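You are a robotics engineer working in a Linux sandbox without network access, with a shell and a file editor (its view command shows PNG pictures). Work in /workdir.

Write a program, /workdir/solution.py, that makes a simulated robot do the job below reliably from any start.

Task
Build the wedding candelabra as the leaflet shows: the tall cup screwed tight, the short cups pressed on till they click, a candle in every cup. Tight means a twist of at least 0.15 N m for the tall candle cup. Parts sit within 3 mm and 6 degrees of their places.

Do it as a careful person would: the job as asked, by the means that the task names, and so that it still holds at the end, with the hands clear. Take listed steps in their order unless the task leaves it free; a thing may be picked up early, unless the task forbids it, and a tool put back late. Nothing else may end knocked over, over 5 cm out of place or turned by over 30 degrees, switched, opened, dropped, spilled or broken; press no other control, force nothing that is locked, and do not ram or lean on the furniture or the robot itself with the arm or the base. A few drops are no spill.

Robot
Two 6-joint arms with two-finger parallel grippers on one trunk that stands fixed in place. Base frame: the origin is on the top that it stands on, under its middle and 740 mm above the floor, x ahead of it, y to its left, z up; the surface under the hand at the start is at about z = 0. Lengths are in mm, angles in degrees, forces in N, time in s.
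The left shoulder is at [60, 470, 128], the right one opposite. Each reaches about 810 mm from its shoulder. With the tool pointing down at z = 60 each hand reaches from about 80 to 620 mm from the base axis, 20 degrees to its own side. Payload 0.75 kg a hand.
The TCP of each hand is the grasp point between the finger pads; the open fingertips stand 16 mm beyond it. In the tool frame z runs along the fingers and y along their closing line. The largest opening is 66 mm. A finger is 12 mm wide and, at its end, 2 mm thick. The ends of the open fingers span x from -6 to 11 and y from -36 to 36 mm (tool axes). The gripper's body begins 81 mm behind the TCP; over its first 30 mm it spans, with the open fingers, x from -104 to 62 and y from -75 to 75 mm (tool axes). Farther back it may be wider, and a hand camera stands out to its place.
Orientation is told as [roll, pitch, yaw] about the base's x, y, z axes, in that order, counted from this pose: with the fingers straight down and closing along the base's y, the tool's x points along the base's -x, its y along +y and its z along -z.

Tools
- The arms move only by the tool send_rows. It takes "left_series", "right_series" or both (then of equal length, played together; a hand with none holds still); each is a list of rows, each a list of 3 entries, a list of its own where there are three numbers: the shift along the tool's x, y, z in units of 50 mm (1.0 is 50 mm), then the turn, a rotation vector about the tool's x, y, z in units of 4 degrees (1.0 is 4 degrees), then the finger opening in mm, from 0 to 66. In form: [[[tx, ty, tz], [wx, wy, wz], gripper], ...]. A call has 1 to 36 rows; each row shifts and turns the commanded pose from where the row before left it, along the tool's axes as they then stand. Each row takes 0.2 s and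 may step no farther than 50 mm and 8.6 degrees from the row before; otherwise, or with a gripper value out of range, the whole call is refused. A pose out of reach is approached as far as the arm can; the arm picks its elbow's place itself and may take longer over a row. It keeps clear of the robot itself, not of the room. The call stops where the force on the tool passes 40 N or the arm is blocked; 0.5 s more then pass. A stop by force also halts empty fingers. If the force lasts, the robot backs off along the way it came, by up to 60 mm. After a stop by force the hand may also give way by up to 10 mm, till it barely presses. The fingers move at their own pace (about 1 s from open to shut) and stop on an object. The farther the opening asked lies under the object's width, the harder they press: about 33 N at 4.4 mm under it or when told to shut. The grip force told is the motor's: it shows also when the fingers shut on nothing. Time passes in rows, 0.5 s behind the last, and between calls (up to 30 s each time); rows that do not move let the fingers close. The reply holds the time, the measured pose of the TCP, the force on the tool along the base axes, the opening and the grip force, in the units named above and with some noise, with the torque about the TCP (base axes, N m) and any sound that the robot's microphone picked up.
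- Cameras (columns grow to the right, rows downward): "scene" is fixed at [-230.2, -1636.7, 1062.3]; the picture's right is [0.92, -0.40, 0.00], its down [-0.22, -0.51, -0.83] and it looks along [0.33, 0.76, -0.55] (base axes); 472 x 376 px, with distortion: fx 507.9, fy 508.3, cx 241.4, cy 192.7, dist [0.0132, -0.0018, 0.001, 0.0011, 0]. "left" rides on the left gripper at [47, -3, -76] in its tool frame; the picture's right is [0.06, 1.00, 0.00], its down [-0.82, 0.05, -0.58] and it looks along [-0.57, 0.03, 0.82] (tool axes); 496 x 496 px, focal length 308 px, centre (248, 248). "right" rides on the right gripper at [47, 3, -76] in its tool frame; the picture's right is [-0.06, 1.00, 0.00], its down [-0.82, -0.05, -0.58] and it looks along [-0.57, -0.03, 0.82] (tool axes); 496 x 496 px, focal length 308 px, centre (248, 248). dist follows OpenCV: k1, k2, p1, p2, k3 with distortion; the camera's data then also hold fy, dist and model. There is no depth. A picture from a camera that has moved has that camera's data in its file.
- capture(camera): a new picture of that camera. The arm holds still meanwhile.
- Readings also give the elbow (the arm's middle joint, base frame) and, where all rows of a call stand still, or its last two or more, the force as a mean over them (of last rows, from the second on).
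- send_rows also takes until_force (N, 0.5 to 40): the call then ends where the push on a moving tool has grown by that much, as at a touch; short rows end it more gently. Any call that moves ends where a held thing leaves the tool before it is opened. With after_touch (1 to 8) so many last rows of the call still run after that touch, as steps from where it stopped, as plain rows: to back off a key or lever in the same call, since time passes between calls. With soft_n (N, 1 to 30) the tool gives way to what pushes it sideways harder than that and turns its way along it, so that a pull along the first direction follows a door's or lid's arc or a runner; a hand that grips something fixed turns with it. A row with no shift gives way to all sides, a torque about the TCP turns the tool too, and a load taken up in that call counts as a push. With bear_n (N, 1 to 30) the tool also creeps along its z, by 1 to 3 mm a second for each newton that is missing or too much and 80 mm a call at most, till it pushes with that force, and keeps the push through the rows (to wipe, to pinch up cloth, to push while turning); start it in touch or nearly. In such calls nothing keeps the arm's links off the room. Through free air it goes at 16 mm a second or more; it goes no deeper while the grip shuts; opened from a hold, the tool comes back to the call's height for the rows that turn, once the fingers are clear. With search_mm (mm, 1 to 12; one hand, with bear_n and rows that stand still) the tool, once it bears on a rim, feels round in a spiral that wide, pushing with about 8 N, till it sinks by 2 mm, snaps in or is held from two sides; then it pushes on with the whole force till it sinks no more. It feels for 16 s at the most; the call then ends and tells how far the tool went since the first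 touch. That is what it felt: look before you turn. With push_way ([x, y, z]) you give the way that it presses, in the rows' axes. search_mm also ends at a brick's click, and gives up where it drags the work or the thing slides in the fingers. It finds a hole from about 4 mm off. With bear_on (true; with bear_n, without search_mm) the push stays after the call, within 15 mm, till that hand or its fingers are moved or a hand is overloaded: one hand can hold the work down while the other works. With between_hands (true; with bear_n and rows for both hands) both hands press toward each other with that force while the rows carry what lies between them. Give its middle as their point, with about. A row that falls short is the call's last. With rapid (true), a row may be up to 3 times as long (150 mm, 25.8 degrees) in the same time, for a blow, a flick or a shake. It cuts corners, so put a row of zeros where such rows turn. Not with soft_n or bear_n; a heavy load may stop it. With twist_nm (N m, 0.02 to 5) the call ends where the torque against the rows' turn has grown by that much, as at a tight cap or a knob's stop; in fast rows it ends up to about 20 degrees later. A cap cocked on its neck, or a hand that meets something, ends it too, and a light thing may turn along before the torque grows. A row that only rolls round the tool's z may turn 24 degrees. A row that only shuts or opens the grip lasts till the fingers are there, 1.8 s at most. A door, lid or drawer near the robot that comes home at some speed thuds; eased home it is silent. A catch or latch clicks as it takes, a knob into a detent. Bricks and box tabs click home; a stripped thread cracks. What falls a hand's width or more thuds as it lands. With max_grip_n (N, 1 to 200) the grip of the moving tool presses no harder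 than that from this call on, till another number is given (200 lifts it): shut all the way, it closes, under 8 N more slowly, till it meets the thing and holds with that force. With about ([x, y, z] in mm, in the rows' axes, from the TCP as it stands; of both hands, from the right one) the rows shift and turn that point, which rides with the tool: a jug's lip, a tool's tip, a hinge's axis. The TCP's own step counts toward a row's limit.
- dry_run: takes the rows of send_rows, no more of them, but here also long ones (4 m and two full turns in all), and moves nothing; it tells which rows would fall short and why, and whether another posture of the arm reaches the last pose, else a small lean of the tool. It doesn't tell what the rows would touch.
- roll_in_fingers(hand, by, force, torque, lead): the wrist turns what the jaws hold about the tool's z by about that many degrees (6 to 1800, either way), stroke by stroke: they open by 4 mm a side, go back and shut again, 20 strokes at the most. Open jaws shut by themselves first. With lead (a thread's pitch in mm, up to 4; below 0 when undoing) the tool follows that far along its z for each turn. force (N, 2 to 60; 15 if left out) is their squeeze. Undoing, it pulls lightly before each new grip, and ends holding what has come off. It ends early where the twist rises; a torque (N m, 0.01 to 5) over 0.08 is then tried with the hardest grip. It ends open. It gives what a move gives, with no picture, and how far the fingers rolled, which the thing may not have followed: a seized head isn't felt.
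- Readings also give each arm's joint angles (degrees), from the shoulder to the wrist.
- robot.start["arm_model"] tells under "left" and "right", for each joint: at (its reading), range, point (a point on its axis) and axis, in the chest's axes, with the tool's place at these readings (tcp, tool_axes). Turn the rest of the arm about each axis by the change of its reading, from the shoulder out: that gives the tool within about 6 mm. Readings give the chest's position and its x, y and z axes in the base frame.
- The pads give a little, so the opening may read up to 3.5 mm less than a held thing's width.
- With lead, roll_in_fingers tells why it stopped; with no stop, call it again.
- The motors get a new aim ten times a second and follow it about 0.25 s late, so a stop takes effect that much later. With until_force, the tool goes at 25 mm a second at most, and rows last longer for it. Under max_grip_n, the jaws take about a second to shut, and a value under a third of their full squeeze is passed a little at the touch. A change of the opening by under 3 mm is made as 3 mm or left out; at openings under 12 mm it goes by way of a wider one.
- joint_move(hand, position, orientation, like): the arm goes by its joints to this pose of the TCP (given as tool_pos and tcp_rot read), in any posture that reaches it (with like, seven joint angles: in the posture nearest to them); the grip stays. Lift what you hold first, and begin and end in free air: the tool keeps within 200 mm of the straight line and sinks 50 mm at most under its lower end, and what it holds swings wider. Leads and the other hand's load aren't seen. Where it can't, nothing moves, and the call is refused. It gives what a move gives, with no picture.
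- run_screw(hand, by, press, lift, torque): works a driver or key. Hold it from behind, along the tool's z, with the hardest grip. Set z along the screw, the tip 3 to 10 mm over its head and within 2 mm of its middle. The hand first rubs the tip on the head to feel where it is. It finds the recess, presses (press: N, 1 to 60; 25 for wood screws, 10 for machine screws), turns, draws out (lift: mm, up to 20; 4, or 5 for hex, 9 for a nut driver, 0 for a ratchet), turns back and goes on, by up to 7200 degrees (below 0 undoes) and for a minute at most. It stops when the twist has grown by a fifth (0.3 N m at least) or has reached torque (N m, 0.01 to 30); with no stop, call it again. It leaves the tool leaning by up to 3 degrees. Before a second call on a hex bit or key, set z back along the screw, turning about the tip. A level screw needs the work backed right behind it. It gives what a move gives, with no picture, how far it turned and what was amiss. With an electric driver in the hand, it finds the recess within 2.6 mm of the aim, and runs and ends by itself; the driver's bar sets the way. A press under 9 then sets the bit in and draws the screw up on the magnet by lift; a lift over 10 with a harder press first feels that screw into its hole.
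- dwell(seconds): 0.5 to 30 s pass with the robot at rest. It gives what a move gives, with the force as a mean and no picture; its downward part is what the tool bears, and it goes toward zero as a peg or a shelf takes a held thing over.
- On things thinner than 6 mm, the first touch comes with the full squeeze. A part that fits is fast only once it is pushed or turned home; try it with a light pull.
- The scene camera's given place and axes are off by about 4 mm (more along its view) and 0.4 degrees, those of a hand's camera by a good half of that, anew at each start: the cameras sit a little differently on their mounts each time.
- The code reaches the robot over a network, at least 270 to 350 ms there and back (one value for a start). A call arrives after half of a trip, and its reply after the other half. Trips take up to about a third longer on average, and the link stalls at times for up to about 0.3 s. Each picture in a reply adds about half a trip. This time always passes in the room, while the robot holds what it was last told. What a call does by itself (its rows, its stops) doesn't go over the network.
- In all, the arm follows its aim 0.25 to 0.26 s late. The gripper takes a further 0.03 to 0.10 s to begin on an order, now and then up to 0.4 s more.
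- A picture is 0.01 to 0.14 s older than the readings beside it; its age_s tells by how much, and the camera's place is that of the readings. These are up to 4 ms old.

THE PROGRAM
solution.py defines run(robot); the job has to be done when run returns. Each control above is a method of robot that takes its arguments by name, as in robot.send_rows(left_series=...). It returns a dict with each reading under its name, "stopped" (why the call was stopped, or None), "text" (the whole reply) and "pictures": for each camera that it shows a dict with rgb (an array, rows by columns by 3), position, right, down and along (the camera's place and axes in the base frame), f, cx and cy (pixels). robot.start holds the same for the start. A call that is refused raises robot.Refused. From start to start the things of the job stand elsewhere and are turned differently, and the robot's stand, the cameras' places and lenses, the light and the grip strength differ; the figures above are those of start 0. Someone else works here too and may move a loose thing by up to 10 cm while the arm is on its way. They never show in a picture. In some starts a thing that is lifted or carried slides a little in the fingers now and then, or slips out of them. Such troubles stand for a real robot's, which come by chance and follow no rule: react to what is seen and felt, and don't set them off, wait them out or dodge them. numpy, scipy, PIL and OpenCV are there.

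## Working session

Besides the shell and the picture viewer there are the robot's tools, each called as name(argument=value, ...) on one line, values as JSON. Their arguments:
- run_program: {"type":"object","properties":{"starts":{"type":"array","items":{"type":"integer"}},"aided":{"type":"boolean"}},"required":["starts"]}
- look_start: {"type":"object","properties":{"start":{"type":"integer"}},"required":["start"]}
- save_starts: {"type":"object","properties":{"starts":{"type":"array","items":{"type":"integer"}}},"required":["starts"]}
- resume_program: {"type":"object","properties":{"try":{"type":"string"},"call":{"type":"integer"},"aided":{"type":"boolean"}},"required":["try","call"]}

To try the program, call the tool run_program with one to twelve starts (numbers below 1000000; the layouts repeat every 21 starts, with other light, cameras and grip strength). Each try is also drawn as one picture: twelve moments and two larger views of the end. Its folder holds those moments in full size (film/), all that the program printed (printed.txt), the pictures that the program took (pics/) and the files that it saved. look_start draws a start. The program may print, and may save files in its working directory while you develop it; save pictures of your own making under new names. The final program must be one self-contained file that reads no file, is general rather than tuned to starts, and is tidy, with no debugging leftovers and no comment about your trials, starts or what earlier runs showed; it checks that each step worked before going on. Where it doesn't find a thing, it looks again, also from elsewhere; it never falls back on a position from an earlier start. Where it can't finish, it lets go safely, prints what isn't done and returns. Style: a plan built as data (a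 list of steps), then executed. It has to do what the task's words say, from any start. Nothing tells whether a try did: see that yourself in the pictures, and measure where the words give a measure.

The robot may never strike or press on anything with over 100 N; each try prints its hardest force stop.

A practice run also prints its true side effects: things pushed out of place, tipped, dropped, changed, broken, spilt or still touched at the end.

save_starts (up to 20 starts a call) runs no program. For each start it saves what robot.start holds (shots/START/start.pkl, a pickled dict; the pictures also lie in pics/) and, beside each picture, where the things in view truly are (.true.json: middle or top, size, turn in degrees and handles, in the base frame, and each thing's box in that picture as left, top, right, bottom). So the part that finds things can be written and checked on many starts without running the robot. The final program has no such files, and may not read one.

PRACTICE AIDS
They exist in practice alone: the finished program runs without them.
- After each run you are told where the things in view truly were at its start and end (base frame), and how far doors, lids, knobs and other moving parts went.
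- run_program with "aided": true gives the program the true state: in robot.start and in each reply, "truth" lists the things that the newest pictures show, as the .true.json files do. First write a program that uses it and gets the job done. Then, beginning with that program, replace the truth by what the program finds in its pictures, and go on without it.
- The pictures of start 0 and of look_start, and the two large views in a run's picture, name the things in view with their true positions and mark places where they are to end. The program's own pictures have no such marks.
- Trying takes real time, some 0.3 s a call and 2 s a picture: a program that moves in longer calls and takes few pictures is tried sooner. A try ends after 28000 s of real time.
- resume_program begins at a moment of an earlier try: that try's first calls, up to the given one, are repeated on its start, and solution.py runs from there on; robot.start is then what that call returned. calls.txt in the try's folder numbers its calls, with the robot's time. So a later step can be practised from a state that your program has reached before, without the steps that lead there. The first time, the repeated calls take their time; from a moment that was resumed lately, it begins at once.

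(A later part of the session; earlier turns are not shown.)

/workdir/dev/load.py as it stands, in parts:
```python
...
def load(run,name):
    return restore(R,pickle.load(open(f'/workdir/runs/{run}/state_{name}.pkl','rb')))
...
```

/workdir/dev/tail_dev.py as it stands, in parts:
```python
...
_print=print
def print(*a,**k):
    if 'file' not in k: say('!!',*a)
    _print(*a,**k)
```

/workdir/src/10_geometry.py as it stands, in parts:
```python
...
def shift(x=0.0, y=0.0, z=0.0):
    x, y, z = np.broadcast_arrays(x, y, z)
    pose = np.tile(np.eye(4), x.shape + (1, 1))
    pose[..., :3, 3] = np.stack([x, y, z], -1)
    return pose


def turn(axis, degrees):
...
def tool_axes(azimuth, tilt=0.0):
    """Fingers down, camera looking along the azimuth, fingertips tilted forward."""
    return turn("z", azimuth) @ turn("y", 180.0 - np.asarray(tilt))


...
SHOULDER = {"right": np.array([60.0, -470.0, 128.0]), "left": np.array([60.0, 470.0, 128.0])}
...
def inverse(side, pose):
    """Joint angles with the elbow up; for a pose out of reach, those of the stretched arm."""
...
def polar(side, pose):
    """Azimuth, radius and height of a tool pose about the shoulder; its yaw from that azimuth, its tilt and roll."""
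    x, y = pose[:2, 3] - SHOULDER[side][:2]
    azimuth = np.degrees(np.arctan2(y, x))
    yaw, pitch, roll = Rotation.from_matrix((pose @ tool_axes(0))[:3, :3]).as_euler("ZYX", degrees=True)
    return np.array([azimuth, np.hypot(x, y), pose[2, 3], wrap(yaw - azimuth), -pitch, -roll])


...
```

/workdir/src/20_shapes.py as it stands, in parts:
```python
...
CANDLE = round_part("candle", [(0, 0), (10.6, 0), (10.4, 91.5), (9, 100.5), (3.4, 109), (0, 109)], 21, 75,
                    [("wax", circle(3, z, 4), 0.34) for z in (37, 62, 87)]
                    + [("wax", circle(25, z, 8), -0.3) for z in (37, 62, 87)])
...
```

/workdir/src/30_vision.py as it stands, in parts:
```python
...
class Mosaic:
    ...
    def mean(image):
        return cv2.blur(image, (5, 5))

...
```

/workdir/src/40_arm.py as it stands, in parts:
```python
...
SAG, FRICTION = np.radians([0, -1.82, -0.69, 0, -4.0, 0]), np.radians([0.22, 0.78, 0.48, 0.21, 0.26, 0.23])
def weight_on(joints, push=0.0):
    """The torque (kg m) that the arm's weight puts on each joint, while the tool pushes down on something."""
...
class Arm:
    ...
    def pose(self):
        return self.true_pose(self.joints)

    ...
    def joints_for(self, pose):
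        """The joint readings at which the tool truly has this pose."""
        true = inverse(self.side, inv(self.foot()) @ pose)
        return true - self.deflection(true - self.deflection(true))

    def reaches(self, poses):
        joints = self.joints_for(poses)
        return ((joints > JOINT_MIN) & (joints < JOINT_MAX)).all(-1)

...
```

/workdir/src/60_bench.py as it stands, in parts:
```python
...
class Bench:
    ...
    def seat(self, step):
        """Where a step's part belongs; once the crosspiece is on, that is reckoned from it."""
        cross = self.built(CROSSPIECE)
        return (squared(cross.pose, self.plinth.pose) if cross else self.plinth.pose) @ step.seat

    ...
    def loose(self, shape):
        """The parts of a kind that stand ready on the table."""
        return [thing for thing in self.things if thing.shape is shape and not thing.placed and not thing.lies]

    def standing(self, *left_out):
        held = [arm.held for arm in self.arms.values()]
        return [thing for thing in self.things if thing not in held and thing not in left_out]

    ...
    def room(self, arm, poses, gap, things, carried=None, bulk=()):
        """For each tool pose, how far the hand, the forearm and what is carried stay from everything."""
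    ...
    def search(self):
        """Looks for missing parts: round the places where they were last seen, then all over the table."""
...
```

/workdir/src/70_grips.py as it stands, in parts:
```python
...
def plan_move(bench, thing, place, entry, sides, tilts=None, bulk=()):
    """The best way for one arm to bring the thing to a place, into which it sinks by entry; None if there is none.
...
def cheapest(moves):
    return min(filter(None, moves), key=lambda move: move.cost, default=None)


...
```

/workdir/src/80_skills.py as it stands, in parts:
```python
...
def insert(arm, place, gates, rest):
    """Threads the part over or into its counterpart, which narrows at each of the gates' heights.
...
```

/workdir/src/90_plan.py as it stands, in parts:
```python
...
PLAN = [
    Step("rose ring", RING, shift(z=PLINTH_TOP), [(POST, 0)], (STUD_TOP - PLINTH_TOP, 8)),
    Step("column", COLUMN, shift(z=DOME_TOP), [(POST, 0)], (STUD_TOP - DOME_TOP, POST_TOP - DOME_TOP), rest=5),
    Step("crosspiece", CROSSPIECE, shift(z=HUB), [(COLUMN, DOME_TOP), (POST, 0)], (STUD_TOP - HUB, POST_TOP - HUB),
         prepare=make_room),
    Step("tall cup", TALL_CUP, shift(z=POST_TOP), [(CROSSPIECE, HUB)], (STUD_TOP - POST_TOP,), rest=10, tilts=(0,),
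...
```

```bash
cd /workdir && cat dev/load.py | head -30; cat > /tmp/a.py <<'EOF'
import sys; sys.path.insert(0,'/workdir/dev')
from load import *
raw,_=pickle.load(open('/workdir/runs/034_start39/raw.pkl','rb'))
np.set_printoptions(precision=2)
for n,s,c,cmd,goal,r,clock,held,head in raw:
    if 600<=n<=617 or 1020<=n<=1038:
        x=np.array(r['tool_pos']);ro,pi,ya=r['tcp_rot'];P=shift(*x)@turn('z',ya)@turn('y',pi)@turn('x',ro)@tool_axes(0)
        q=inverse(s,P);qc=inverse(s,cmd)
        print(n,np.degrees(q)[[0,1,2,4]],'cmd-q-sag',np.degrees(qc-q-SAG*weight_on(q))[[0,1,2,4]],'head',head[[0,1,2,4]])
EOF
python3 /tmp/a.py
```

```text
import sys,pickle,glob,numpy as np
src='\n\n'.join(open(f).read() for f in sorted(glob.glob('/workdir/src/*.py')))+open('/workdir/dev/tail_dev.py').read()
exec(compile(src,'sol','exec'),globals())
say=lambda *a:None
class R: start={}
def load(run,name):
    return restore(R,pickle.load(open(f'/workdir/runs/{run}/state_{name}.pkl','rb')))
def why(b,thing,tilts=None,sides=('right',)):
    sh=thing.shape
    for side in sides:
      a=b.arms[side]
      for (g,c) in grips_on(thing,tilts or TILTS[sh]):
        P=thing.pose@spins_of(sh)@g;ok=a.reaches(P)&a.reaches(shift(z=lift_for(sh))@P);f=a.clears_foot(P)
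        rm=b.room(a,P,opening_for(sh),b.standing(thing));cl=b.clutter;b.clutter=None;r2=b.room(a,P,opening_for(sh),b.standing(thing));b.clutter=cl
        sp=np.degrees(a.joints_for(P)[:,5])
        _print(side,'tilt %.0f'%polar(side,P[0])[4],' '.join('%.0f:%s%.0f/%.0f'%(sp[i],'' if f[i] else 'F',rm[i],r2[i]) for i in np.argsort(sp) if ok[i] and abs(sp[i])<115))
def plot(b,name):
    H=(b.clutter.distances<0).sum(2)*5;im=cv2.applyColorMap(np.uint8(np.clip(H,0,255)),cv2.COLORMAP_JET);im[H==0]=40
    im=cv2.resize(im,None,fx=4,fy=4,interpolation=cv2.INTER_NEAREST);px=lambda x,y:(int((y+900)*.8),int((x+250)*.8))
    for s in b.spots: cv2.circle(im,px(*s),1,(0,160,0),-1)
    for t in b.things:
        for x,y,r,h in t.bulk: cv2.circle(im,px(x,y),int(r*.8),(255,255,255),1)
    for x,y,r,h in ROBOT_BULK: cv2.circle(im,px(x,y),int(r*.8),(0,0,255),1)
    cv2.imwrite(name,im[140:,60:1080][::-1,::-1])
import json
from PIL import Image
def view_of(b,path,gap=66):
    p=json.load(open(path[:-4]+'.json'));p['rgb']=np.array(Image.open(path).convert('RGB'));side='left' if 'left' in path else 'right';a=b.arms[side]
    p=dict(p,position=p.get('position',p.get('pos')));a.reply={side+'_finger_gap':gap};return View(a,p)
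def pic_of(run,n):
600 [77.50 52.16 44.21 53.51] cmd-q-sag [ 0.04  1.74 -0.07 -0.01] head [ 1.00  1.00  1.00 -1.00]
601 [77.42 52.21 44.43 53.34] cmd-q-sag [ 0.12  1.69 -0.30  0.15] head [ 1.00  1.00  1.00 -1.00]
603 [77.39 52.45 45.16 52.37] cmd-q-sag [ 0.13  1.80 -0.16 -0.09] head [ 1.00  1.00  1.00 -1.00]
604 [77.13 52.55 45.32 52.51] cmd-q-sag [-0.14  0.03 -0.27 -0.05] head [-1.00  0.00  0.00  0.00]
605 [77.12 52.52 45.39 51.97] cmd-q-sag [ 0.06  0.17 -0.17 -0.18] head [ 0.00  0.00  0.00 -1.00]
606 [77.49 52.89 45.66 51.11] cmd-q-sag [ 0.04  1.71 -0.41  0.09] head [ 1.00  1.00  0.00 -1.00]
607 [77.57 53.60 46.93 49.92] cmd-q-sag [-0.03  1.82 -0.76  0.40] head [ 1.00  1.00  1.00 -1.00]
608 [77.58 54.44 46.92 49.52] cmd-q-sag [-0.05  1.68 -0.68  0.03] head [ 1.00  1.00  1.00 -1.00]
609 [77.20 54.48 46.52 49.07] cmd-q-sag [-0.08  0.74 -0.35  0.00] head [-1.00  0.00  0.00 -1.00]
610 [77.44 54.44 45.95 49.99] cmd-q-sag [ 0.18  0.85 -0.21  0.04] head [1.00 0.00 0.00 1.00]
611 [77.22 54.50 45.56 50.03] cmd-q-sag [-0.10  0.70 -0.32 -0.00] head [-1.00  0.00  0.00  0.00]
612 [77.22 54.45 44.59 51.26] cmd-q-sag [ 0.06  0.84  0.23 -0.28] head [0.00 0.00 0.00 1.00]
613 [77.22 54.50 43.08 52.50] cmd-q-sag [ 0.08  0.75  0.73 -0.53] head [0.00 0.00 0.00 1.00]
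614 [77.54 54.50 42.96 52.83] cmd-q-sag [ 0.08  0.79 -0.62  0.70] head [1.00 0.00 0.00 1.00]
615 [77.17 54.50 42.09 54.10] cmd-q-sag [-0.07  0.77  0.15  0.05] head [-1.00  0.00  0.00  1.00]
616 [77.46 54.46 41.47 55.16] cmd-q-sag [ 0.16  0.83 -0.12 -0.03] head [1.00 0.00 0.00 1.00]
617 [77.56 54.44 41.86 54.78] cmd-q-sag [ 0.06  0.84 -0.51  0.35] head [1.00 0.00 0.00 1.00]
1020 [59.32 45.89 38.61 81.55] cmd-q-sag [ 0.04 -1.09  0.24 -0.33] head [ 1.00 -1.00  1.00 -1.00]
1021 [59.38 45.82 39.71 80.30] cmd-q-sag [-0.02 -1.45  1.13 -0.86] head [ 1.00 -1.00  1.00 -1.00]
1022 [59.43 45.38 42.20 78.26] cmd-q-sag [-0.08 -1.42  0.81 -0.69] head [ 1.00 -1.00  1.00 -1.00]
1023 [59.41 44.91 44.40 76.22] cmd-q-sag [-0.05 -1.13  0.24 -0.22] head [ 1.00 -1.00  1.00 -1.00]
1024 [59.39 44.81 45.35 75.06] cmd-q-sag [-0.04 -0.93  0.51 -0.33] head [ 1.00 -1.00  1.00 -1.00]
1025 [59.41 44.84 47.38 73.21] cmd-q-sag [-0.06 -0.76 -0.16  0.15] head [ 1.00 -1.00  1.00 -1.00]
1026 [59.43 44.75 48.37 72.06] cmd-q-sag [-0.07  1.11 -0.18  0.19] head [ 1.00  1.00  1.00 -1.00]
1027 [59.42 44.84 48.36 72.07] cmd-q-sag [-0.06  1.51 -0.52  0.48] head [ 1.00  1.00  1.00 -1.00]
1028 [59.42 45.23 47.98 72.57] cmd-q-sag [-0.07  1.53 -0.49  0.26] head [ 1.00  1.00  1.00 -1.00]
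1029 [59.03 45.18 47.38 73.20] cmd-q-sag [-0.02  0.80 -0.44  0.14] head [-1.00  0.00  0.00  0.00]
1030 [59.37 45.22 46.03 74.32] cmd-q-sag [ 0.15  0.70  0.34 -0.38] head [1.00 0.00 0.00 0.00]
1031 [59.06 45.21 44.98 75.19] cmd-q-sag [-0.06  0.78  0.01 -0.11] head [-1.00  0.00  0.00  0.00]
1032 [59.42 45.13 44.18 76.47] cmd-q-sag [ 0.11  0.81 -0.20  0.07] head [1.00 0.00 0.00 1.00]
1033 [59.05 45.24 43.55 76.67] cmd-q-sag [-0.05  0.62 -0.35  0.06] head [-1.00  0.00  0.00  0.00]
1034 [59.26 45.15 42.77 77.31] cmd-q-sag [ 0.24  0.82 -0.19  0.15] head [1.00 0.00 0.00 1.00]
1035 [59.11 45.21 41.59 78.32] cmd-q-sag [-0.12  0.68  0.15 -0.26] head [-1.00  0.00  0.00  1.00]
1036 [58.92 45.20 41.32 78.29] cmd-q-sag [ 0.26  0.75 -0.72  0.52] head [0.00 0.00 0.00 1.00]
1037 [59.03 45.24 40.71 78.78] cmd-q-sag [ 0.15  0.71 -0.12  0.03] head [0.00 0.00 0.00 1.00]
1038 [59.09 45.75 36.75 82.19] cmd-q-sag [ 0.11  1.56 -0.81  0.47] head [ 0.00  1.00 -1.00  1.00]
```

```bash
cd /workdir && cat > dev/closing.py <<'EOF'
import sys,re,glob; sys.path.insert(0,'/workdir/dev')
from load import *
from load import _print
rows=[]
for pat in sys.argv[1:]:
  for d in glob.glob(f'/workdir/runs/{pat}_start*'):
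    raw={r[0]:r for r in pickle.load(open(d+'/raw.pkl','rb'))[0]}
    for l in open(d+'/log.txt'):
        if 'max_grip_n' in l:
            n=int(l.split()[0][1:]);m=[float(x) for x in re.search(r'miss \[(.*?)\]',l).group(1).split()]
            _,s,c,cmd,goal,r,*_=raw[n];q=np.degrees(inverse(s,goal))
            rows.append((q[2],*m,s=='left',n,int(d.split('start')[1])))
R=np.array(rows)
for lo,hi in((30,42),(42,48),(48,54),(54,62),(62,75),(75,100),(100,170)):
    k=R[(R[:,0]>=lo)&(R[:,0]<hi)]
    if len(k): _print(lo,hi,len(k),'z mean %.1f sd %.1f min %.1f max %.1f'%(k[:,3].mean(),k[:,3].std(),k[:,3].min(),k[:,3].max()),'xy p95 %.1f max %.1f'%(np.percentile(np.hypot(k[:,1],k[:,2]),95),np.hypot(k[:,1],k[:,2]).max()))
_print(R[abs(R[:,3])>5])
EOF
python3 dev/closing.py 029 034
```

```text
30 42 1 z mean 7.2 sd 0.0 min 7.2 max 7.2 xy p95 1.0 max 1.0
42 48 10 z mean 4.9 sd 13.9 min -5.0 max 39.1 xy p95 2.8 max 3.1
48 54 27 z mean 0.4 sd 3.7 min -5.9 max 14.0 xy p95 2.5 max 3.2
54 62 47 z mean -0.1 sd 2.5 min -3.0 max 12.2 xy p95 2.0 max 4.2
62 75 68 z mean -0.3 sd 1.5 min -6.9 max 2.7 xy p95 2.3 max 3.1
75 100 98 z mean -0.4 sd 0.9 min -3.0 max 2.4 xy p95 1.7 max 5.5
100 170 268 z mean -0.4 sd 0.8 min -2.7 max 2.1 xy p95 1.8 max 2.8
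[[  49.1    0.9   -1.1   14.0    0.0 1053.0   10.0]
 [  40.0    0.7    0.7    7.2    0.0  782.0    8.0]
 [  50.9    0.3   -0.1   -5.4    0.0  947.0   23.0]
 [  53.4   -1.3   -0.5   -5.9    0.0 1062.0   18.0]
 [  73.7    0.1    0.2   -6.9    0.0  401.0   36.0]
 [  46.1    1.5    1.9   24.0    0.0  617.0   39.0]
 [  61.0    1.8   -0.5   12.2    0.0  657.0   39.0]
 [  47.9    2.6   -1.6   39.1    0.0 1037.0   39.0]
 [  50.6    1.5    1.2    5.9    0.0 1065.0   47.0]]
```

```bash
cd /workdir && f=runs/034_start44/log.txt; grep -n "^!!" $f | cut -c1-120; n=$(grep -n "no clear way" $f | head -1 | cut -d: -f1); sed -n "$((n-12)),$((n+1))p" $f | cut -c1-200;  n=$(grep -n "sticks" $f | head -1 | cut -d: -f1); awk -v n=$n 'NR>n-75 && NR<=n' $f | cut -c1-170 | head -50
```

```text
104:!! column: the right arm stopped short: stopped in row 17 (right hand): the held thing left the tool; the commanded 
1207:!! middle candle: the right arm finds no clear way
1329:!! middle candle: the candle sticks 16 mm above its place
>> let_go candle at [363.6 -30.8 132.6] off [ 1.0 -1.5  0.2]
#1112 l n1 at [365.9 -35.1 210.3] miss [0.3 0.3 8.9] F [-2.6  0.2  0.7] S1.1 gap 17.8   
#1113 l n1 at [365.8 -35.1 210.4] miss [0.2 0.2 9.0] F [-1.2 -0.3 -0.8] S-0.5 gap 29.8   
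#1114 l n14 at [365.1 -34.8 279.0] miss [-0.6 -0.5 -0.4] F [-9.3 -0.3 -5.9] S-3.2 gap 29.8   
>> confirm 
#1115 look ('ner candle', [365.0, -32.0, 189.0], -113.0, 0) ('candle cup', [365.0, -31.0, 136.0], -57.0, 0) ('drip dish', [366.0, -31.0, 118.0], -77.0, 0)
   fit68 candle q0.87 d [-0.3  0.1  1.5 -0.0  0.0 -0.0] at [363.5 -30.5 134.1] lean 0.0 yaw -62.2
== state 13 at call 1115
STEP 14 middle candle clock 1812.7
>> take candle right [473.5  47.7   8.0] [ 51.4 665.6  84.7   8.6  30.0   0.0] -> [ 49.8 468.2 218.4  -2.0  30.0  -0.0] cost 4.1
#1116 l n36 at [360.0 520.9 297.7] miss [ 4.3 -2.0 17.7] F [ 5.3 -0.4  2.7] S0.1 gap 29.8   
#1117 l n4 at [357.2 522.4 277.9] miss [ 1.8 -0.0 -2.1] F [5.0 0.6 3.1] S0.1 gap 29.8   
!! middle candle: the right arm finds no clear way
>> back_off 
#1156 l n1 at [ 358.5 -113.6  159.3] miss [-2.4 -0.3 -8.7] F [-7.0 -0.5 -3.5] S-2.2 gap 18.0   
#1157 l n1 at [ 358.4 -113.8  159.5] miss [-2.2 -0.5 -8.5] F [-2.7  0.6 -0.8] S-0.4 gap 18.0   
#1158 l n1 at [ 358.1 -114.1  159.5] miss [-2.1 -0.8 -8.5] F [-5.5 -0.3 -2.5] S-1.8 gap 18.0   
#1159 l n1 at [ 359.8 -116.3  163.2] miss [ 0.6 -0.2 -4.7] F [2.4 0.3 0.8] S0.1 gap 18.0   
#1160 l n1 at [ 359.9 -116.3  160.2] miss [ 0.6 -0.2 -7.7] F [-7.2  0.1 -3.6] S-2.1 gap 18.0   
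#1161 l n1 at [ 359.3 -116.7  158.9] miss [ 0.7 -0.8 -9.0] F [7.4 0.2 5.8] S4.2 gap 18.0   
#1162 l n1 at [ 358.6 -114.5  163.5] miss [-1.5 -0.5 -4.4] F [-10.4  -0.4  -3.3] S-1.3 gap 18.0   
#1163 l n1 at [ 358.7 -115.3  164.7] miss [-0.8 -0.9 -3.2] F [-5.0 -0.6 -1.3] S-0.5 gap 18.0   
#1164 l n1 at [ 358.3 -116.9  162.6] miss [ 0.5 -1.9 -5.3] F [-2.7  0.7  0.3] S0.7 gap 18.0   
#1165 l n1 at [ 357.6 -117.5  159.2] miss [ 0.7 -2.7 -8.7] F [ 2.8 -0.7  2.5] S1.7 gap 18.0   
#1166 l n1 at [ 359.9 -119.2  158.9] miss [ 3.2 -1.5  3.7] F [9.7 0.7 8.3] S6.3 gap 18.0   
#1167 l n1 at [ 356.8 -118.2  165.6] miss [ 1.1 -3.8  0.6] F [-11.1   0.1  -3.9] S-1.7 gap 18.0   
#1168 l n1 at [ 357.2 -115.4  164.3] miss [-1.3 -2.2 -0.6] F [-8.6  0.3 -4.2] S-2.4 gap 18.0   
#1169 l n1 at [ 359.3 -116.5  167.3] miss [ 0.5 -0.8  2.3] F [2.9 0.1 2.0] S1.3 gap 18.0   
#1170 l n1 at [ 359.1 -116.2  166.8] miss [ 0.2 -0.9  1.8] F [4.9 0.6 1.9] S0.8 gap 18.0   
#1171 l n1 at [ 359.9 -117.1  158.8] miss [ 2.7 -0.4 -4.0] F [ 9.4 -0.1  3.2] S1.4 gap 18.0   
#1172 l n1 at [ 360.0 -117.4  158.8] miss [ 3.0 -0.5 -0.0] F [11.6  1.7  7.8] S5.5 gap 18.0   
#1173 l n1 at [ 356.7 -118.8  165.9] miss [ 1.6 -4.1  1.1] F [-10.5   0.2  -3.6] S-1.5 gap 18.0   
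#1174 l n1 at [ 359.5 -117.3  163.0] miss [ 1.3 -1.0 -1.8] F [-3.9 -0.8 -1.9] S-1.0 gap 18.0   
#1175 l n1 at [ 360.1 -116.5  161.6] miss [ 0.9 -0.1 -3.2] F [-3.1 -0.7 -1.7] S-1.2 gap 18.0   
#1176 l n1 at [ 359.0 -116.6  162.7] miss [ 0.5 -1.1 -2.1] F [-9.3  0.4 -4.4] S-2.6 gap 18.0   
#1177 l n1 at [ 360.6 -118.4  158.9] miss [ 2.8 -0.5  0.2] F [11.1 -0.6  7.4] S5.2 gap 18.0   
#1178 l n1 at [ 360.8 -118.6  158.9] miss [ 3.0 -0.3  4.2] F [10.8  0.3  7.8] S5.6 gap 18.0   
#1179 l n1 at [ 357.2 -118.6  164.5] miss [ 1.6 -3.6 -0.4] F [-10.9  -1.2  -4.4] S-2.2 gap 18.0   
#1180 l n1 at [ 359.9 -114.8  166.7] miss [-0.8  0.5  1.8] F [-7.3 -0.4 -2.8] S-1.3 gap 18.0   
#1181 l n1 at [ 360.1 -115.7  168.1] miss [0.1 0.2 3.2] F [-1.9 -1.5 -0.8] S-0.7 gap 18.0   
#1182 l n1 at [ 361.1 -115.4  166.9] miss [0.3 1.2 2.0] F [ 5.2 -0.2  2.9] S1.7 gap 18.0   
#1183 l n1 at [ 360.8 -116.1  158.7] miss [ 1.6 -0.4 -4.2] F [11.8  1.8  5.8] S3.6 gap 18.0   
#1184 l n1 at [ 360.7 -116.2  158.7] miss [ 1.6 -0.5 -0.2] F [11.8  0.6  7.2] S4.8 gap 18.0   
#1185 l n1 at [ 361.2 -117.3  158.5] miss [ 2.8 -0.5  3.7] F [11.0  0.4  7.1] S4.9 gap 18.0   
#1186 l n1 at [ 361.1 -117.3  158.6] miss [ 2.7 -0.6  7.7] F [10.6  1.6  8.0] S5.9 gap 18.0   
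#1187 l n1 at [ 355.6 -117.9  163.8] miss [ 0.3 -4.7 -0.8] F [-10.3   0.1  -4.2] S-2.2 gap 18.0   
#1188 l n1 at [ 357.6 -116.0  162.1] miss [-0.7 -2.1 -2.5] F [ 4.7 -0.6  2.4] S1.3 gap 18.0   
#1189 l n1 at [ 358.2 -116.5  162.6] miss [ 0.0 -1.8 -2.0] F [-8.0  0.3 -4.0] S-2.4 gap 18.0   
#1190 l n1 at [ 358.1 -116.6  163.4] miss [ 0.1 -1.9 -1.2] F [-8.3  0.2 -4.5] S-2.8 gap 18.0   
#1191 l n1 at [ 359.0 -117.9  158.7] miss [ 2.3 -0.5 -0.7] F [10.7  1.4  6.7] S4.6 gap 18.0   
#1192 l n1 at [ 359.3 -118.4  158.7] miss [ 2.9 -0.4  3.3] F [11.1  0.9  7.9] S5.7 gap 18.0   
#1193 l n1 at [ 358.6 -118.2  165.0] miss [ 1.8 -2.1  0.3] F [-10.2  -0.5  -4.4] S-2.4 gap 18.0   
#1194 l n1 at [ 360.6 -118.7  166.1] miss [ 3.1 -0.5  1.4] F [ 2.5 -0.2  1.2] S0.6 gap 18.0   
#1195 l n1 at [ 359.0 -118.1  170.6] miss [ 1.8 -1.8  5.9] F [-9.9  0.3 -2.6] S-0.6 gap 18.0   
#1196 l n1 at [ 359.4 -120.5  170.6] miss [ 4.2 -2.5  5.9] F [5.2 0.7 1.1] S-0.1 gap 18.0   
#1197 l n1 at [ 358.7 -119.9  164.7] miss [ 2.1 -2.8 -1.9] F [2.0 0.1 2.1] S1.6 gap 18.0   
#1198 l n1 at [ 359.0 -120.3  159.9] miss [ 2.5 -2.8 -2.7] F [ 0.9  0.0 -0.8] S-1.0 gap 18.0   
#1199 l n1 at [ 359.6 -121.2  158.8] miss [ 3.6 -2.6  0.2] F [11.2  1.2  7.3] S5.0 gap 18.0   
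#1200 l n1 at [ 360.1 -121.7  158.7] miss [ 4.3 -2.3  4.2] F [11.6  0.9  8.3] S6.2 gap 18.0   
#1201 l n1 at [ 356.6 -119.5  165.3] miss [ 2.1 -4.5  0.5] F [-9.9  0.3 -4.6] S-2.6 gap 18.0   
#1202 l n1 at [ 359.9 -116.4  163.1] miss [ 0.7 -0.2 -1.7] F [-1.3 -0.1 -1.1] S-0.6 gap 18.0   
#1203 l n1 at [ 358.2 -114.8  167.4] miss [-1.5 -1.1  2.7] F [-5.6  0.6 -1.4] S-0.2 gap 18.0   
#1204 l n1 at [ 358.5 -115.1  168.4] miss [-1.0 -0.9  3.6] F [ 4.8 -0.3  3.5] S2.4 gap 18.0   
#1205 l n1 at [ 356.2 -118.0  159.3] miss [ 3.0 -4.2 -5.1] F [10.8 -0.3  5.1] S2.9 gap 18.0   
```

```bash
cd /workdir && cat > /tmp/a.py <<'EOF'
import sys; sys.path.insert(0,'/workdir/dev')
from load import *
from load import _print
b=load('034_start44','13');st=PLAN[14];a=b.arms['right']
for t in b.loose(CANDLE):
  for side in SHOULDER:
    m=plan_move(b,t,b.seat(st),st.entry,[side],st.tilts)
    _print(t.xy,side,m and (m.cost,polar(side,t.pose@m.spin@m.grip),np.degrees(m.arm.joints_for(t.pose@m.spin@m.grip)),np.degrees(m.arm.joints_for(m.place@m.grip))))
m=cheapest(plan_move(b,t,b.seat(st),st.entry,SHOULDER,st.tilts) for t in b.loose(CANDLE))
g=m.thing.pose@m.spin@m.grip
for z in (0,50,60,69,80): _print(z,a.reaches(shift(z=z)@g),np.degrees(a.joints_for(shift(z=z)@g)),b.room(a,(shift(z=z)@g)[None],max(a.gap,a.opening),b.standing()),b.room(a,(shift(z=z)@g)[None],33,b.standing()))
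_print(a.gap,a.opening,polar('right',a.goal))
EOF
python3 /tmp/a.py; sed -n '1208,1235p' runs/034_start44/log.txt | grep "^>>\|^!!" | cut -c1-200
```

```text
[473.5  47.7] right (np.float64(4.11579964544177), array([ 51.4, 665.6,  84.7,   8.6,  30.0,   0.0]), array([ 50.7,  49.5,  43.8,   3.9,  56.3, -10.9]), array([51.0,  1.9, 94.5, -3.6, 52.8,  4.2]))
[473.5  47.7] left (np.float64(11.026141149514242), array([-45.4, 592.4,  85.5,  55.4,  45.0,  -0.0]), array([-58.0,  40.4,  67.2,  47.5,  62.4, -88.6]), array([-65.4,  35.4,  50.2,  11.9,  50.8, -18.2]))
[473.4  97.7] right None
[473.4  97.7] left (np.float64(9.67058926208835), array([-42.2, 558.0,  85.5, -47.8,  45.0,   0.0]), array([-29.2,  30.6,  84.6, -52.2,  51.9,  88.7]), array([-65.4,  35.4,  50.2,  11.9,  50.8, -18.2]))
[473.2 147.6] right None
[473.2 147.6] left (np.float64(5.136628339767419), array([-38.0, 526.6,  85.5, -12.0,  45.0,  -0.0]), array([-33.5,  16.8, 107.9, -46.8,  16.2,  56.1]), array([-65.4,  35.4,  50.2,  11.9,  50.8, -18.2]))
>> back_off 
>> take candle left [473.2 147.6   8.0] [-38.0 526.6  85.5 -12.0  45.0  -0.0] -> [-62.8 659.6 219.2  10.6  45.0  -0.0] cost 5.1Traceback (most recent call last):
  File "/tmp/a.py", line 11, in <module>
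    for z in (0,50,60,69,80): _print(z,a.reaches(shift(z=z)@g),np.degrees(a.joints_for(shift(z=z)@g)),b.room(a,(shift(z=z)@g)[None],max(a.gap,a.opening),b.standing()),b.room(a,(shift(z=z)@g)[None],33,b.standing()))
                                                                                                                                        ^^^^^
  File "sol", line 682, in gap
KeyError: 'right_finger_gap'
```

```bash
cd /workdir && cat >> /tmp/a.py <<'EOF'
EOF
sed -i 's/max(a.gap,a.opening)/a.opening/; s/_print(a.gap,/_print(/' /tmp/a.py; python3 /tmp/a.py | tail -6
```

```text
0 True [ 50.7  49.5  43.8   3.9  56.3 -10.9] [4.4] [5.9]
50 True [50.7 50.1 33.2  3.4 66.3 -9.7] [4.9] [6.3]
60 False [50.7 50.9 29.8  3.3 68.9 -9.5] [11.1] [11.9]
69 False [50.7 51.9 26.0  3.2 71.6 -9.2] [19.5] [19.9]
80 False [50.7 54.6 18.7  3.1 76.3 -8.7] [27.6] [27.6]
30.0 [-20.0 300.0 280.0   0.0   0.0   0.0]
```

```bash
cd /workdir && cat > dev/inserts.py <<'EOF'
import sys,re,glob; sys.path.insert(0,'/workdir/dev')
from load import *
from load import _print
rows=[]
for pat in sys.argv[1:]:
  for d in glob.glob(f'/workdir/runs/{pat}_start*'):
    raw={r[0]:r for r in pickle.load(open(d+'/raw.pkl','rb'))[0]};cur=None
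    for l in open(d+'/log.txt'):
        if l.startswith('>> insert'): cur=[l[10:].split(' [')[0],[]]
        elif cur and re.match(r'#\d+ [lr] n',l): cur[1].append(int(l.split()[0][1:]))
        elif cur and l.startswith(('>> let_go','!!')):
            if cur[1]:
                _,s,c,cmd,goal,r,*_=raw[cur[1][-1]];q=np.degrees(inverse(s,goal));rows.append((cur[0],s,q[2],len(cur[1]),l.startswith('!!'),d.split('/')[-1],cur[1][0]))
            cur=None
for name in sorted({r[0] for r in rows}):
  for lo,hi in((30,50),(50,60),(60,70),(70,85),(85,170)):
    k=[r for r in rows if r[0]==name and lo<=r[2]<hi]
    if k: n=np.array([r[3] for r in k]);_print(f'{name:11s}',lo,hi,'n',len(k),'left',sum(r[1]=='left' for r in k),'calls med',np.median(n),'p90 %.0f'%np.percentile(n,90),'max',n.max(),'fails',sum(r[4] for r in k))
for r in rows:
    if r[4] or r[3]>60: _print(r[0],r[1],'%.0f'%r[2],*r[3:])
EOF
python3 dev/inserts.py 029 034
```

```text
candle      30 50 n 1 left 1 calls med 78.0 p90 78 max 78 fails 1
candle      50 60 n 16 left 16 calls med 21.0 p90 28 max 36 fails 0
candle      60 70 n 16 left 13 calls med 20.5 p90 24 max 25 fails 0
candle      70 85 n 17 left 0 calls med 19.0 p90 23 max 26 fails 0
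candle      85 170 n 66 left 0 calls med 18.0 p90 24 max 27 fails 0
column      70 85 n 1 left 0 calls med 50.0 p90 50 max 50 fails 0
column      85 170 n 23 left 0 calls med 39.0 p90 47 max 56 fails 0
crosspiece  70 85 n 3 left 0 calls med 35.0 p90 47 max 50 fails 0
crosspiece  85 170 n 21 left 0 calls med 27.0 p90 33 max 40 fails 0
drip dish   30 50 n 2 left 2 calls med 30.0 p90 32 max 33 fails 0
drip dish   50 60 n 12 left 12 calls med 27.5 p90 61 max 197 fails 1
drip dish   60 70 n 4 left 1 calls med 25.0 p90 32 max 34 fails 0
drip dish   70 85 n 28 left 1 calls med 23.0 p90 28 max 35 fails 0
drip dish   85 170 n 47 left 0 calls med 21.0 p90 29 max 39 fails 0
rose ring   85 170 n 26 left 0 calls med 47.0 p90 52 max 72 fails 2
short cup   50 60 n 2 left 0 calls med 26.0 p90 40 max 43 fails 0
short cup   60 70 n 24 left 0 calls med 20.0 p90 27 max 36 fails 0
short cup   70 85 n 15 left 0 calls med 20.0 p90 24 max 26 fails 0
short cup   85 170 n 51 left 0 calls med 15.0 p90 20 max 24 fails 0
tall cup    60 70 n 2 left 0 calls med 18.5 p90 20 max 21 fails 0
tall cup    70 85 n 15 left 0 calls med 15.0 p90 18 max 18 fails 0
tall cup    85 170 n 6 left 0 calls med 15.5 p90 20 max 21 fails 0
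drip dish left 57 64 False 029_start12 675
rose ring right 97 52 True 029_start22 136
drip dish left 58 197 True 029_start22 736
rose ring right 105 72 False 029_start18 138
rose ring right 106 45 True 034_start39 135
candle left 35 78 True 034_start44 1152
```

```bash
cd /workdir && cat > /tmp/b.py <<'EOF'
import sys,re,glob; sys.path.insert(0,'/workdir/dev')
from load import *
from load import _print
np.set_printoptions(precision=2)
def P(r):
    ro,pi,ya=r['tcp_rot'];return shift(*r['tool_pos'])@turn('z',ya)@turn('y',pi)@turn('x',ro)@tool_axes(0)
rows=[];res=[]
for d in glob.glob('/workdir/runs/034_start*'):
    raw=pickle.load(open(d+'/raw.pkl','rb'))[0]
    for a,b in zip(raw,raw[1:]):
        if a[1]!=b[1] or b[2]!='send_rows': continue
        s=a[1];qa,qb=inverse(s,P(a[5])),inverse(s,P(b[5]));ca,cb=inverse(s,a[3]),inverse(s,b[3])
        if abs(a[3]-b[3]).max()<0.06: rows.append(np.degrees(np.r_[qb[2],qb-qa]))
        # small moves: how the elbow and wrist sit against their command
        if abs(ca-cb).max()<0.02: res.append(np.degrees(np.r_[qb[2],cb-qb-SAG*weight_on(qb)]))
R=np.array(rows);E=np.array(res)
for lo,hi in((30,42),(42,48),(48,54),(54,62),(62,75),(75,100),(100,170)):
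    k=R[(R[:,0]>=lo)&(R[:,0]<hi)];e=E[(E[:,0]>=lo)&(E[:,0]<hi)]
    _print(lo,hi,len(k),'same cmd sd',k[:,1:].std(0),'| resid',len(e),e[:,1:].std(0),'corr e/w %.2f'%np.corrcoef(e[:,3],e[:,5])[0,1])
EOF
python3 /tmp/b.py
```

```text
30 42 24 same cmd sd [1.50 6.11 1.95 1.56 4.98 2.56] | resid 43 [0.14 0.89 0.92 0.22 0.60 0.19] corr e/w -0.95
42 48 19 same cmd sd [6.97 6.33 5.67 0.23 4.10 0.32] | resid 76 [0.12 0.99 0.51 0.19 0.32 0.17] corr e/w -0.87
48 54 44 same cmd sd [2.02 2.35 2.41 0.17 1.77 0.18] | resid 424 [0.12 0.99 0.52 0.15 0.35 0.17] corr e/w -0.76
54 62 67 same cmd sd [5.66 6.92 6.06 2.11 4.19 2.53] | resid 569 [0.12 1.00 0.52 0.21 0.33 0.23] corr e/w -0.78
62 75 218 same cmd sd [1.11 0.92 2.59 0.33 2.60 0.77] | resid 1025 [0.11 0.79 0.35 0.13 0.27 0.24] corr e/w -0.76
75 100 411 same cmd sd [5.06 2.05 3.55 0.51 4.20 1.68] | resid 2618 [0.12 0.63 0.32 0.20 0.26 0.25] corr e/w -0.70
100 170 495 same cmd sd [0.96 1.57 4.42 0.63 3.90 1.18] | resid 2520 [0.14 0.50 0.29 0.23 0.24 0.29] corr e/w -0.64
```

```bash
cd /workdir && f=runs/034_start35/log.txt; grep -n "^!!\|^>> take" $f | cut -c1-180 | head -22; n=$(grep -n "meets something" $f | head -1 | cut -d: -f1); sed -n "$((n-14)),$((n+1))p" $f | cut -c1-200
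```

```text
4:>> take rose ring right [ 454.8 -321.1   -0.0] [ 27.0 408.1  32.9  17.5  15.0   0.0] -> [ 53.4 468.6  56.9  -8.6  15.0   0.0] cost 4.3
82:>> take column right [ 287.8 -526.6   -0.0] [-14.0 238.1  36.9  -6.0  15.0  -0.0] -> [ 47.7 463.6  70.9  22.1  15.0   0.0] cost 4.3
175:>> take short cup right [ 474.2 -194.5   -0.0] [ 33.5 500.6  32.6 -23.5  10.0   0.0] -> [  1.6 211.5  32.6  -1.6  10.0  -0.0] cost 1.8
180:!! crosspiece: the short cup is not where it was
204:>> take short cup right [348.2 -13.6  -0.0] [ 57.7 543.1  32.6  -7.7  10.0   0.0] -> [ 71.9 287.4  32.6  -1.9  10.0  -0.0] cost 2.0
234:>> take short cup right [ 248.0 -144.0   -0.0] [ 60.0 379.8  32.6  -0.0  10.0  -0.0] -> [  1.6 211.5  32.6  -1.6  10.0  -0.0] cost 1.6
265:>> take short cup right [ 426.0 -243.6   -0.0] [ 32.0 433.4  32.6  28.0  10.0  -0.0] -> [ 11.7 387.5  32.6  -1.7  10.0  -0.0] cost 1.9
298:>> take candle right [423.6 -16.9   8.0] [ 51.2 584.0  84.7  -1.2  30.0  -0.0] -> [ 71.8 514.7  76.8  -1.8  30.0  -0.0] cost 0.0
338:>> take crosspiece right [ 265.0 -321.0   -0.0] [ 35.6 256.3  16.6 -32.3  10.0  -0.0] -> [ 47.6 464.3 106.6  -2.9  10.0   0.0] cost 0.3
351:!! crosspiece: the hand meets something on its way down
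364:>> take short cup right [241.5 -40.8  -0.0] [ 67.1 469.4  32.6   2.9  10.0  -0.0] -> [ 69.8 188.8  32.6   0.2  10.0  -0.0] cost 1.7
395:>> take crosspiece right [ 265.5 -320.7   -0.0] [ 36.6 255.9  16.0  56.4   0.0  -0.0] -> [ 47.6 464.0 106.0  -2.9  -0.0   0.0] cost 0.9
476:>> take tall cup right [ 345.2 -511.4   -0.0] [ -8.3 288.2  53.0  -1.7  -0.0   0.0] -> [ 47.5 461.3 157.0  -7.6   0.0  -0.0] cost 0.0
496:!! tall cup: the right arm stopped short: stopped in row 13 (right hand): the held thing left the tool; the commanded pose is now the measured one
531:>> take short cup right [ 436.0 -392.0    0.0] [ 11.7 387.5  32.6  -1.7  10.0  -0.0] -> [ 43.5 290.6  32.6  -3.5  10.0  -0.0] cost 3.9
561:!! tall cup: no hand can bring a tall cup to its place
595:>> take tall cup right [ 407.4 -443.3   10.7] [ 13.3 358.5  17.5  74.9 -41.1   0.2] -> [ 66.1 686.5  56.0  -6.1  45.0   0.0] cost 0.9
629:>> take tall cup left [340.0 160.0   0.0] [-47.9 417.7  53.0  -2.1  -0.0   0.0] -> [-74.6 421.2  53.0   4.6   0.0   0.0] cost 1.1
666:>> take tall cup right [172.0  64.0   0.0] [ 78.2 545.6  53.0   1.8   0.0  -0.0] -> [ 47.5 461.5 157.0  -7.6   0.0  -0.0] cost 0.1
784:>> take drip dish right [135.7 -45.3  -0.0] [ 79.9 434.8  18.9   0.1  15.0  -0.0] -> [ 40.2 521.5 129.9  -2.8  15.0  -0.0] cost 0.0
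837:>> take drip dish right [300.0  77.9  -0.0] [ 66.4 601.5  18.9   3.6  15.0  -0.0] -> [ 53.4 530.7 129.9  -5.9  15.0   0.0] cost 0.0
891:>> take drip dish right [89.9 72.0  0.0] [ 87.2 543.9  18.9  72.8  15.0   0.0] -> [ 39.6 401.4 129.9   7.8  15.0   0.0] cost 1.6
#399 r n14 at [220.8  17.3 137.5] miss [-1.2 -1.8 -5.8] F [-0.4  0.1 -4.0] S-3.8 gap 29.9   
>> take crosspiece right [ 265.0 -321.0   -0.0] [ 35.6 256.3  16.6 -32.3  10.0  -0.0] -> [ 47.6 464.3 106.6  -2.9  10.0   0.0] cost 0.3
#400 r n29 at [ 268.3 -321.9   72.8] miss [-0.8 -0.7 -0.8] F [ 0.6 -0.1  3.0] S2.7 gap 29.9   
#401 r n1 at [ 268.0 -322.1   72.4] miss [-1.1 -0.7 -1.2] F [0.4 0.5 2.8] S2.3 gap 41.8   
#402 look ('crosspiece', [265.0, -317.0, 18.0], -41.0, 0) ('candle cup', [270.0, -459.0, 20.0], 145.0, 0) ('candle cup', [436.0, -386.0, 20.0], -122.0, 0)
   fit15 crosspiece q0.82 d [ 0.6 -0.2 -0.0  0.0  0.0 -0.2] at [ 265.5 -320.7   -0.0] lean 0.0 yaw 48.1
#403 r n1 at [ 268.9 -320.5   64.9] miss [-0.1  0.1 -0.7] F [0.6 0.9 3.4] S3.0 gap 41.8   
#404 r n1 at [ 268.9 -320.5   57.7] miss [-0.0  0.1 -0.9] F [ 0.5 -0.7  2.8] S2.4 gap 41.8   
#405 r n1 at [ 268.6 -320.6   51.5] miss [-0.4  0.2 -0.1] F [ 0.8 -0.6  2.6] S2.4 gap 41.8   
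#406 r n1 at [ 268.5 -320.4   44.4] miss [-0.2  0.4 -0.2] F [0.0 0.8 2.3] S1.9 gap 41.8   
#407 r n1 at [ 268.4 -320.6   36.9] miss [-0.5  0.3 -0.7] F [ 0.5 -0.2  3.6] S3.4 gap 41.8   
#408 r n1 at [ 268.9 -320.4   30.3] miss [ 0.1  0.1 -0.4] F [ 0.4 -0.1  2.8] S2.4 gap 41.8   
#409 r n1 at [ 268.5 -320.7   24.0] miss [-0.5  0.1  0.4] F [ 1.5 -0.8  2.4] S2.6 gap 41.8   
#410 r n1 at [ 268.4 -320.2   15.6] miss [-0.2  0.7 -1.0] F [-1.8  1.0 12.9] S11.8 gap 41.8   
!! crosspiece: the hand meets something on its way down
>> back_off 
```

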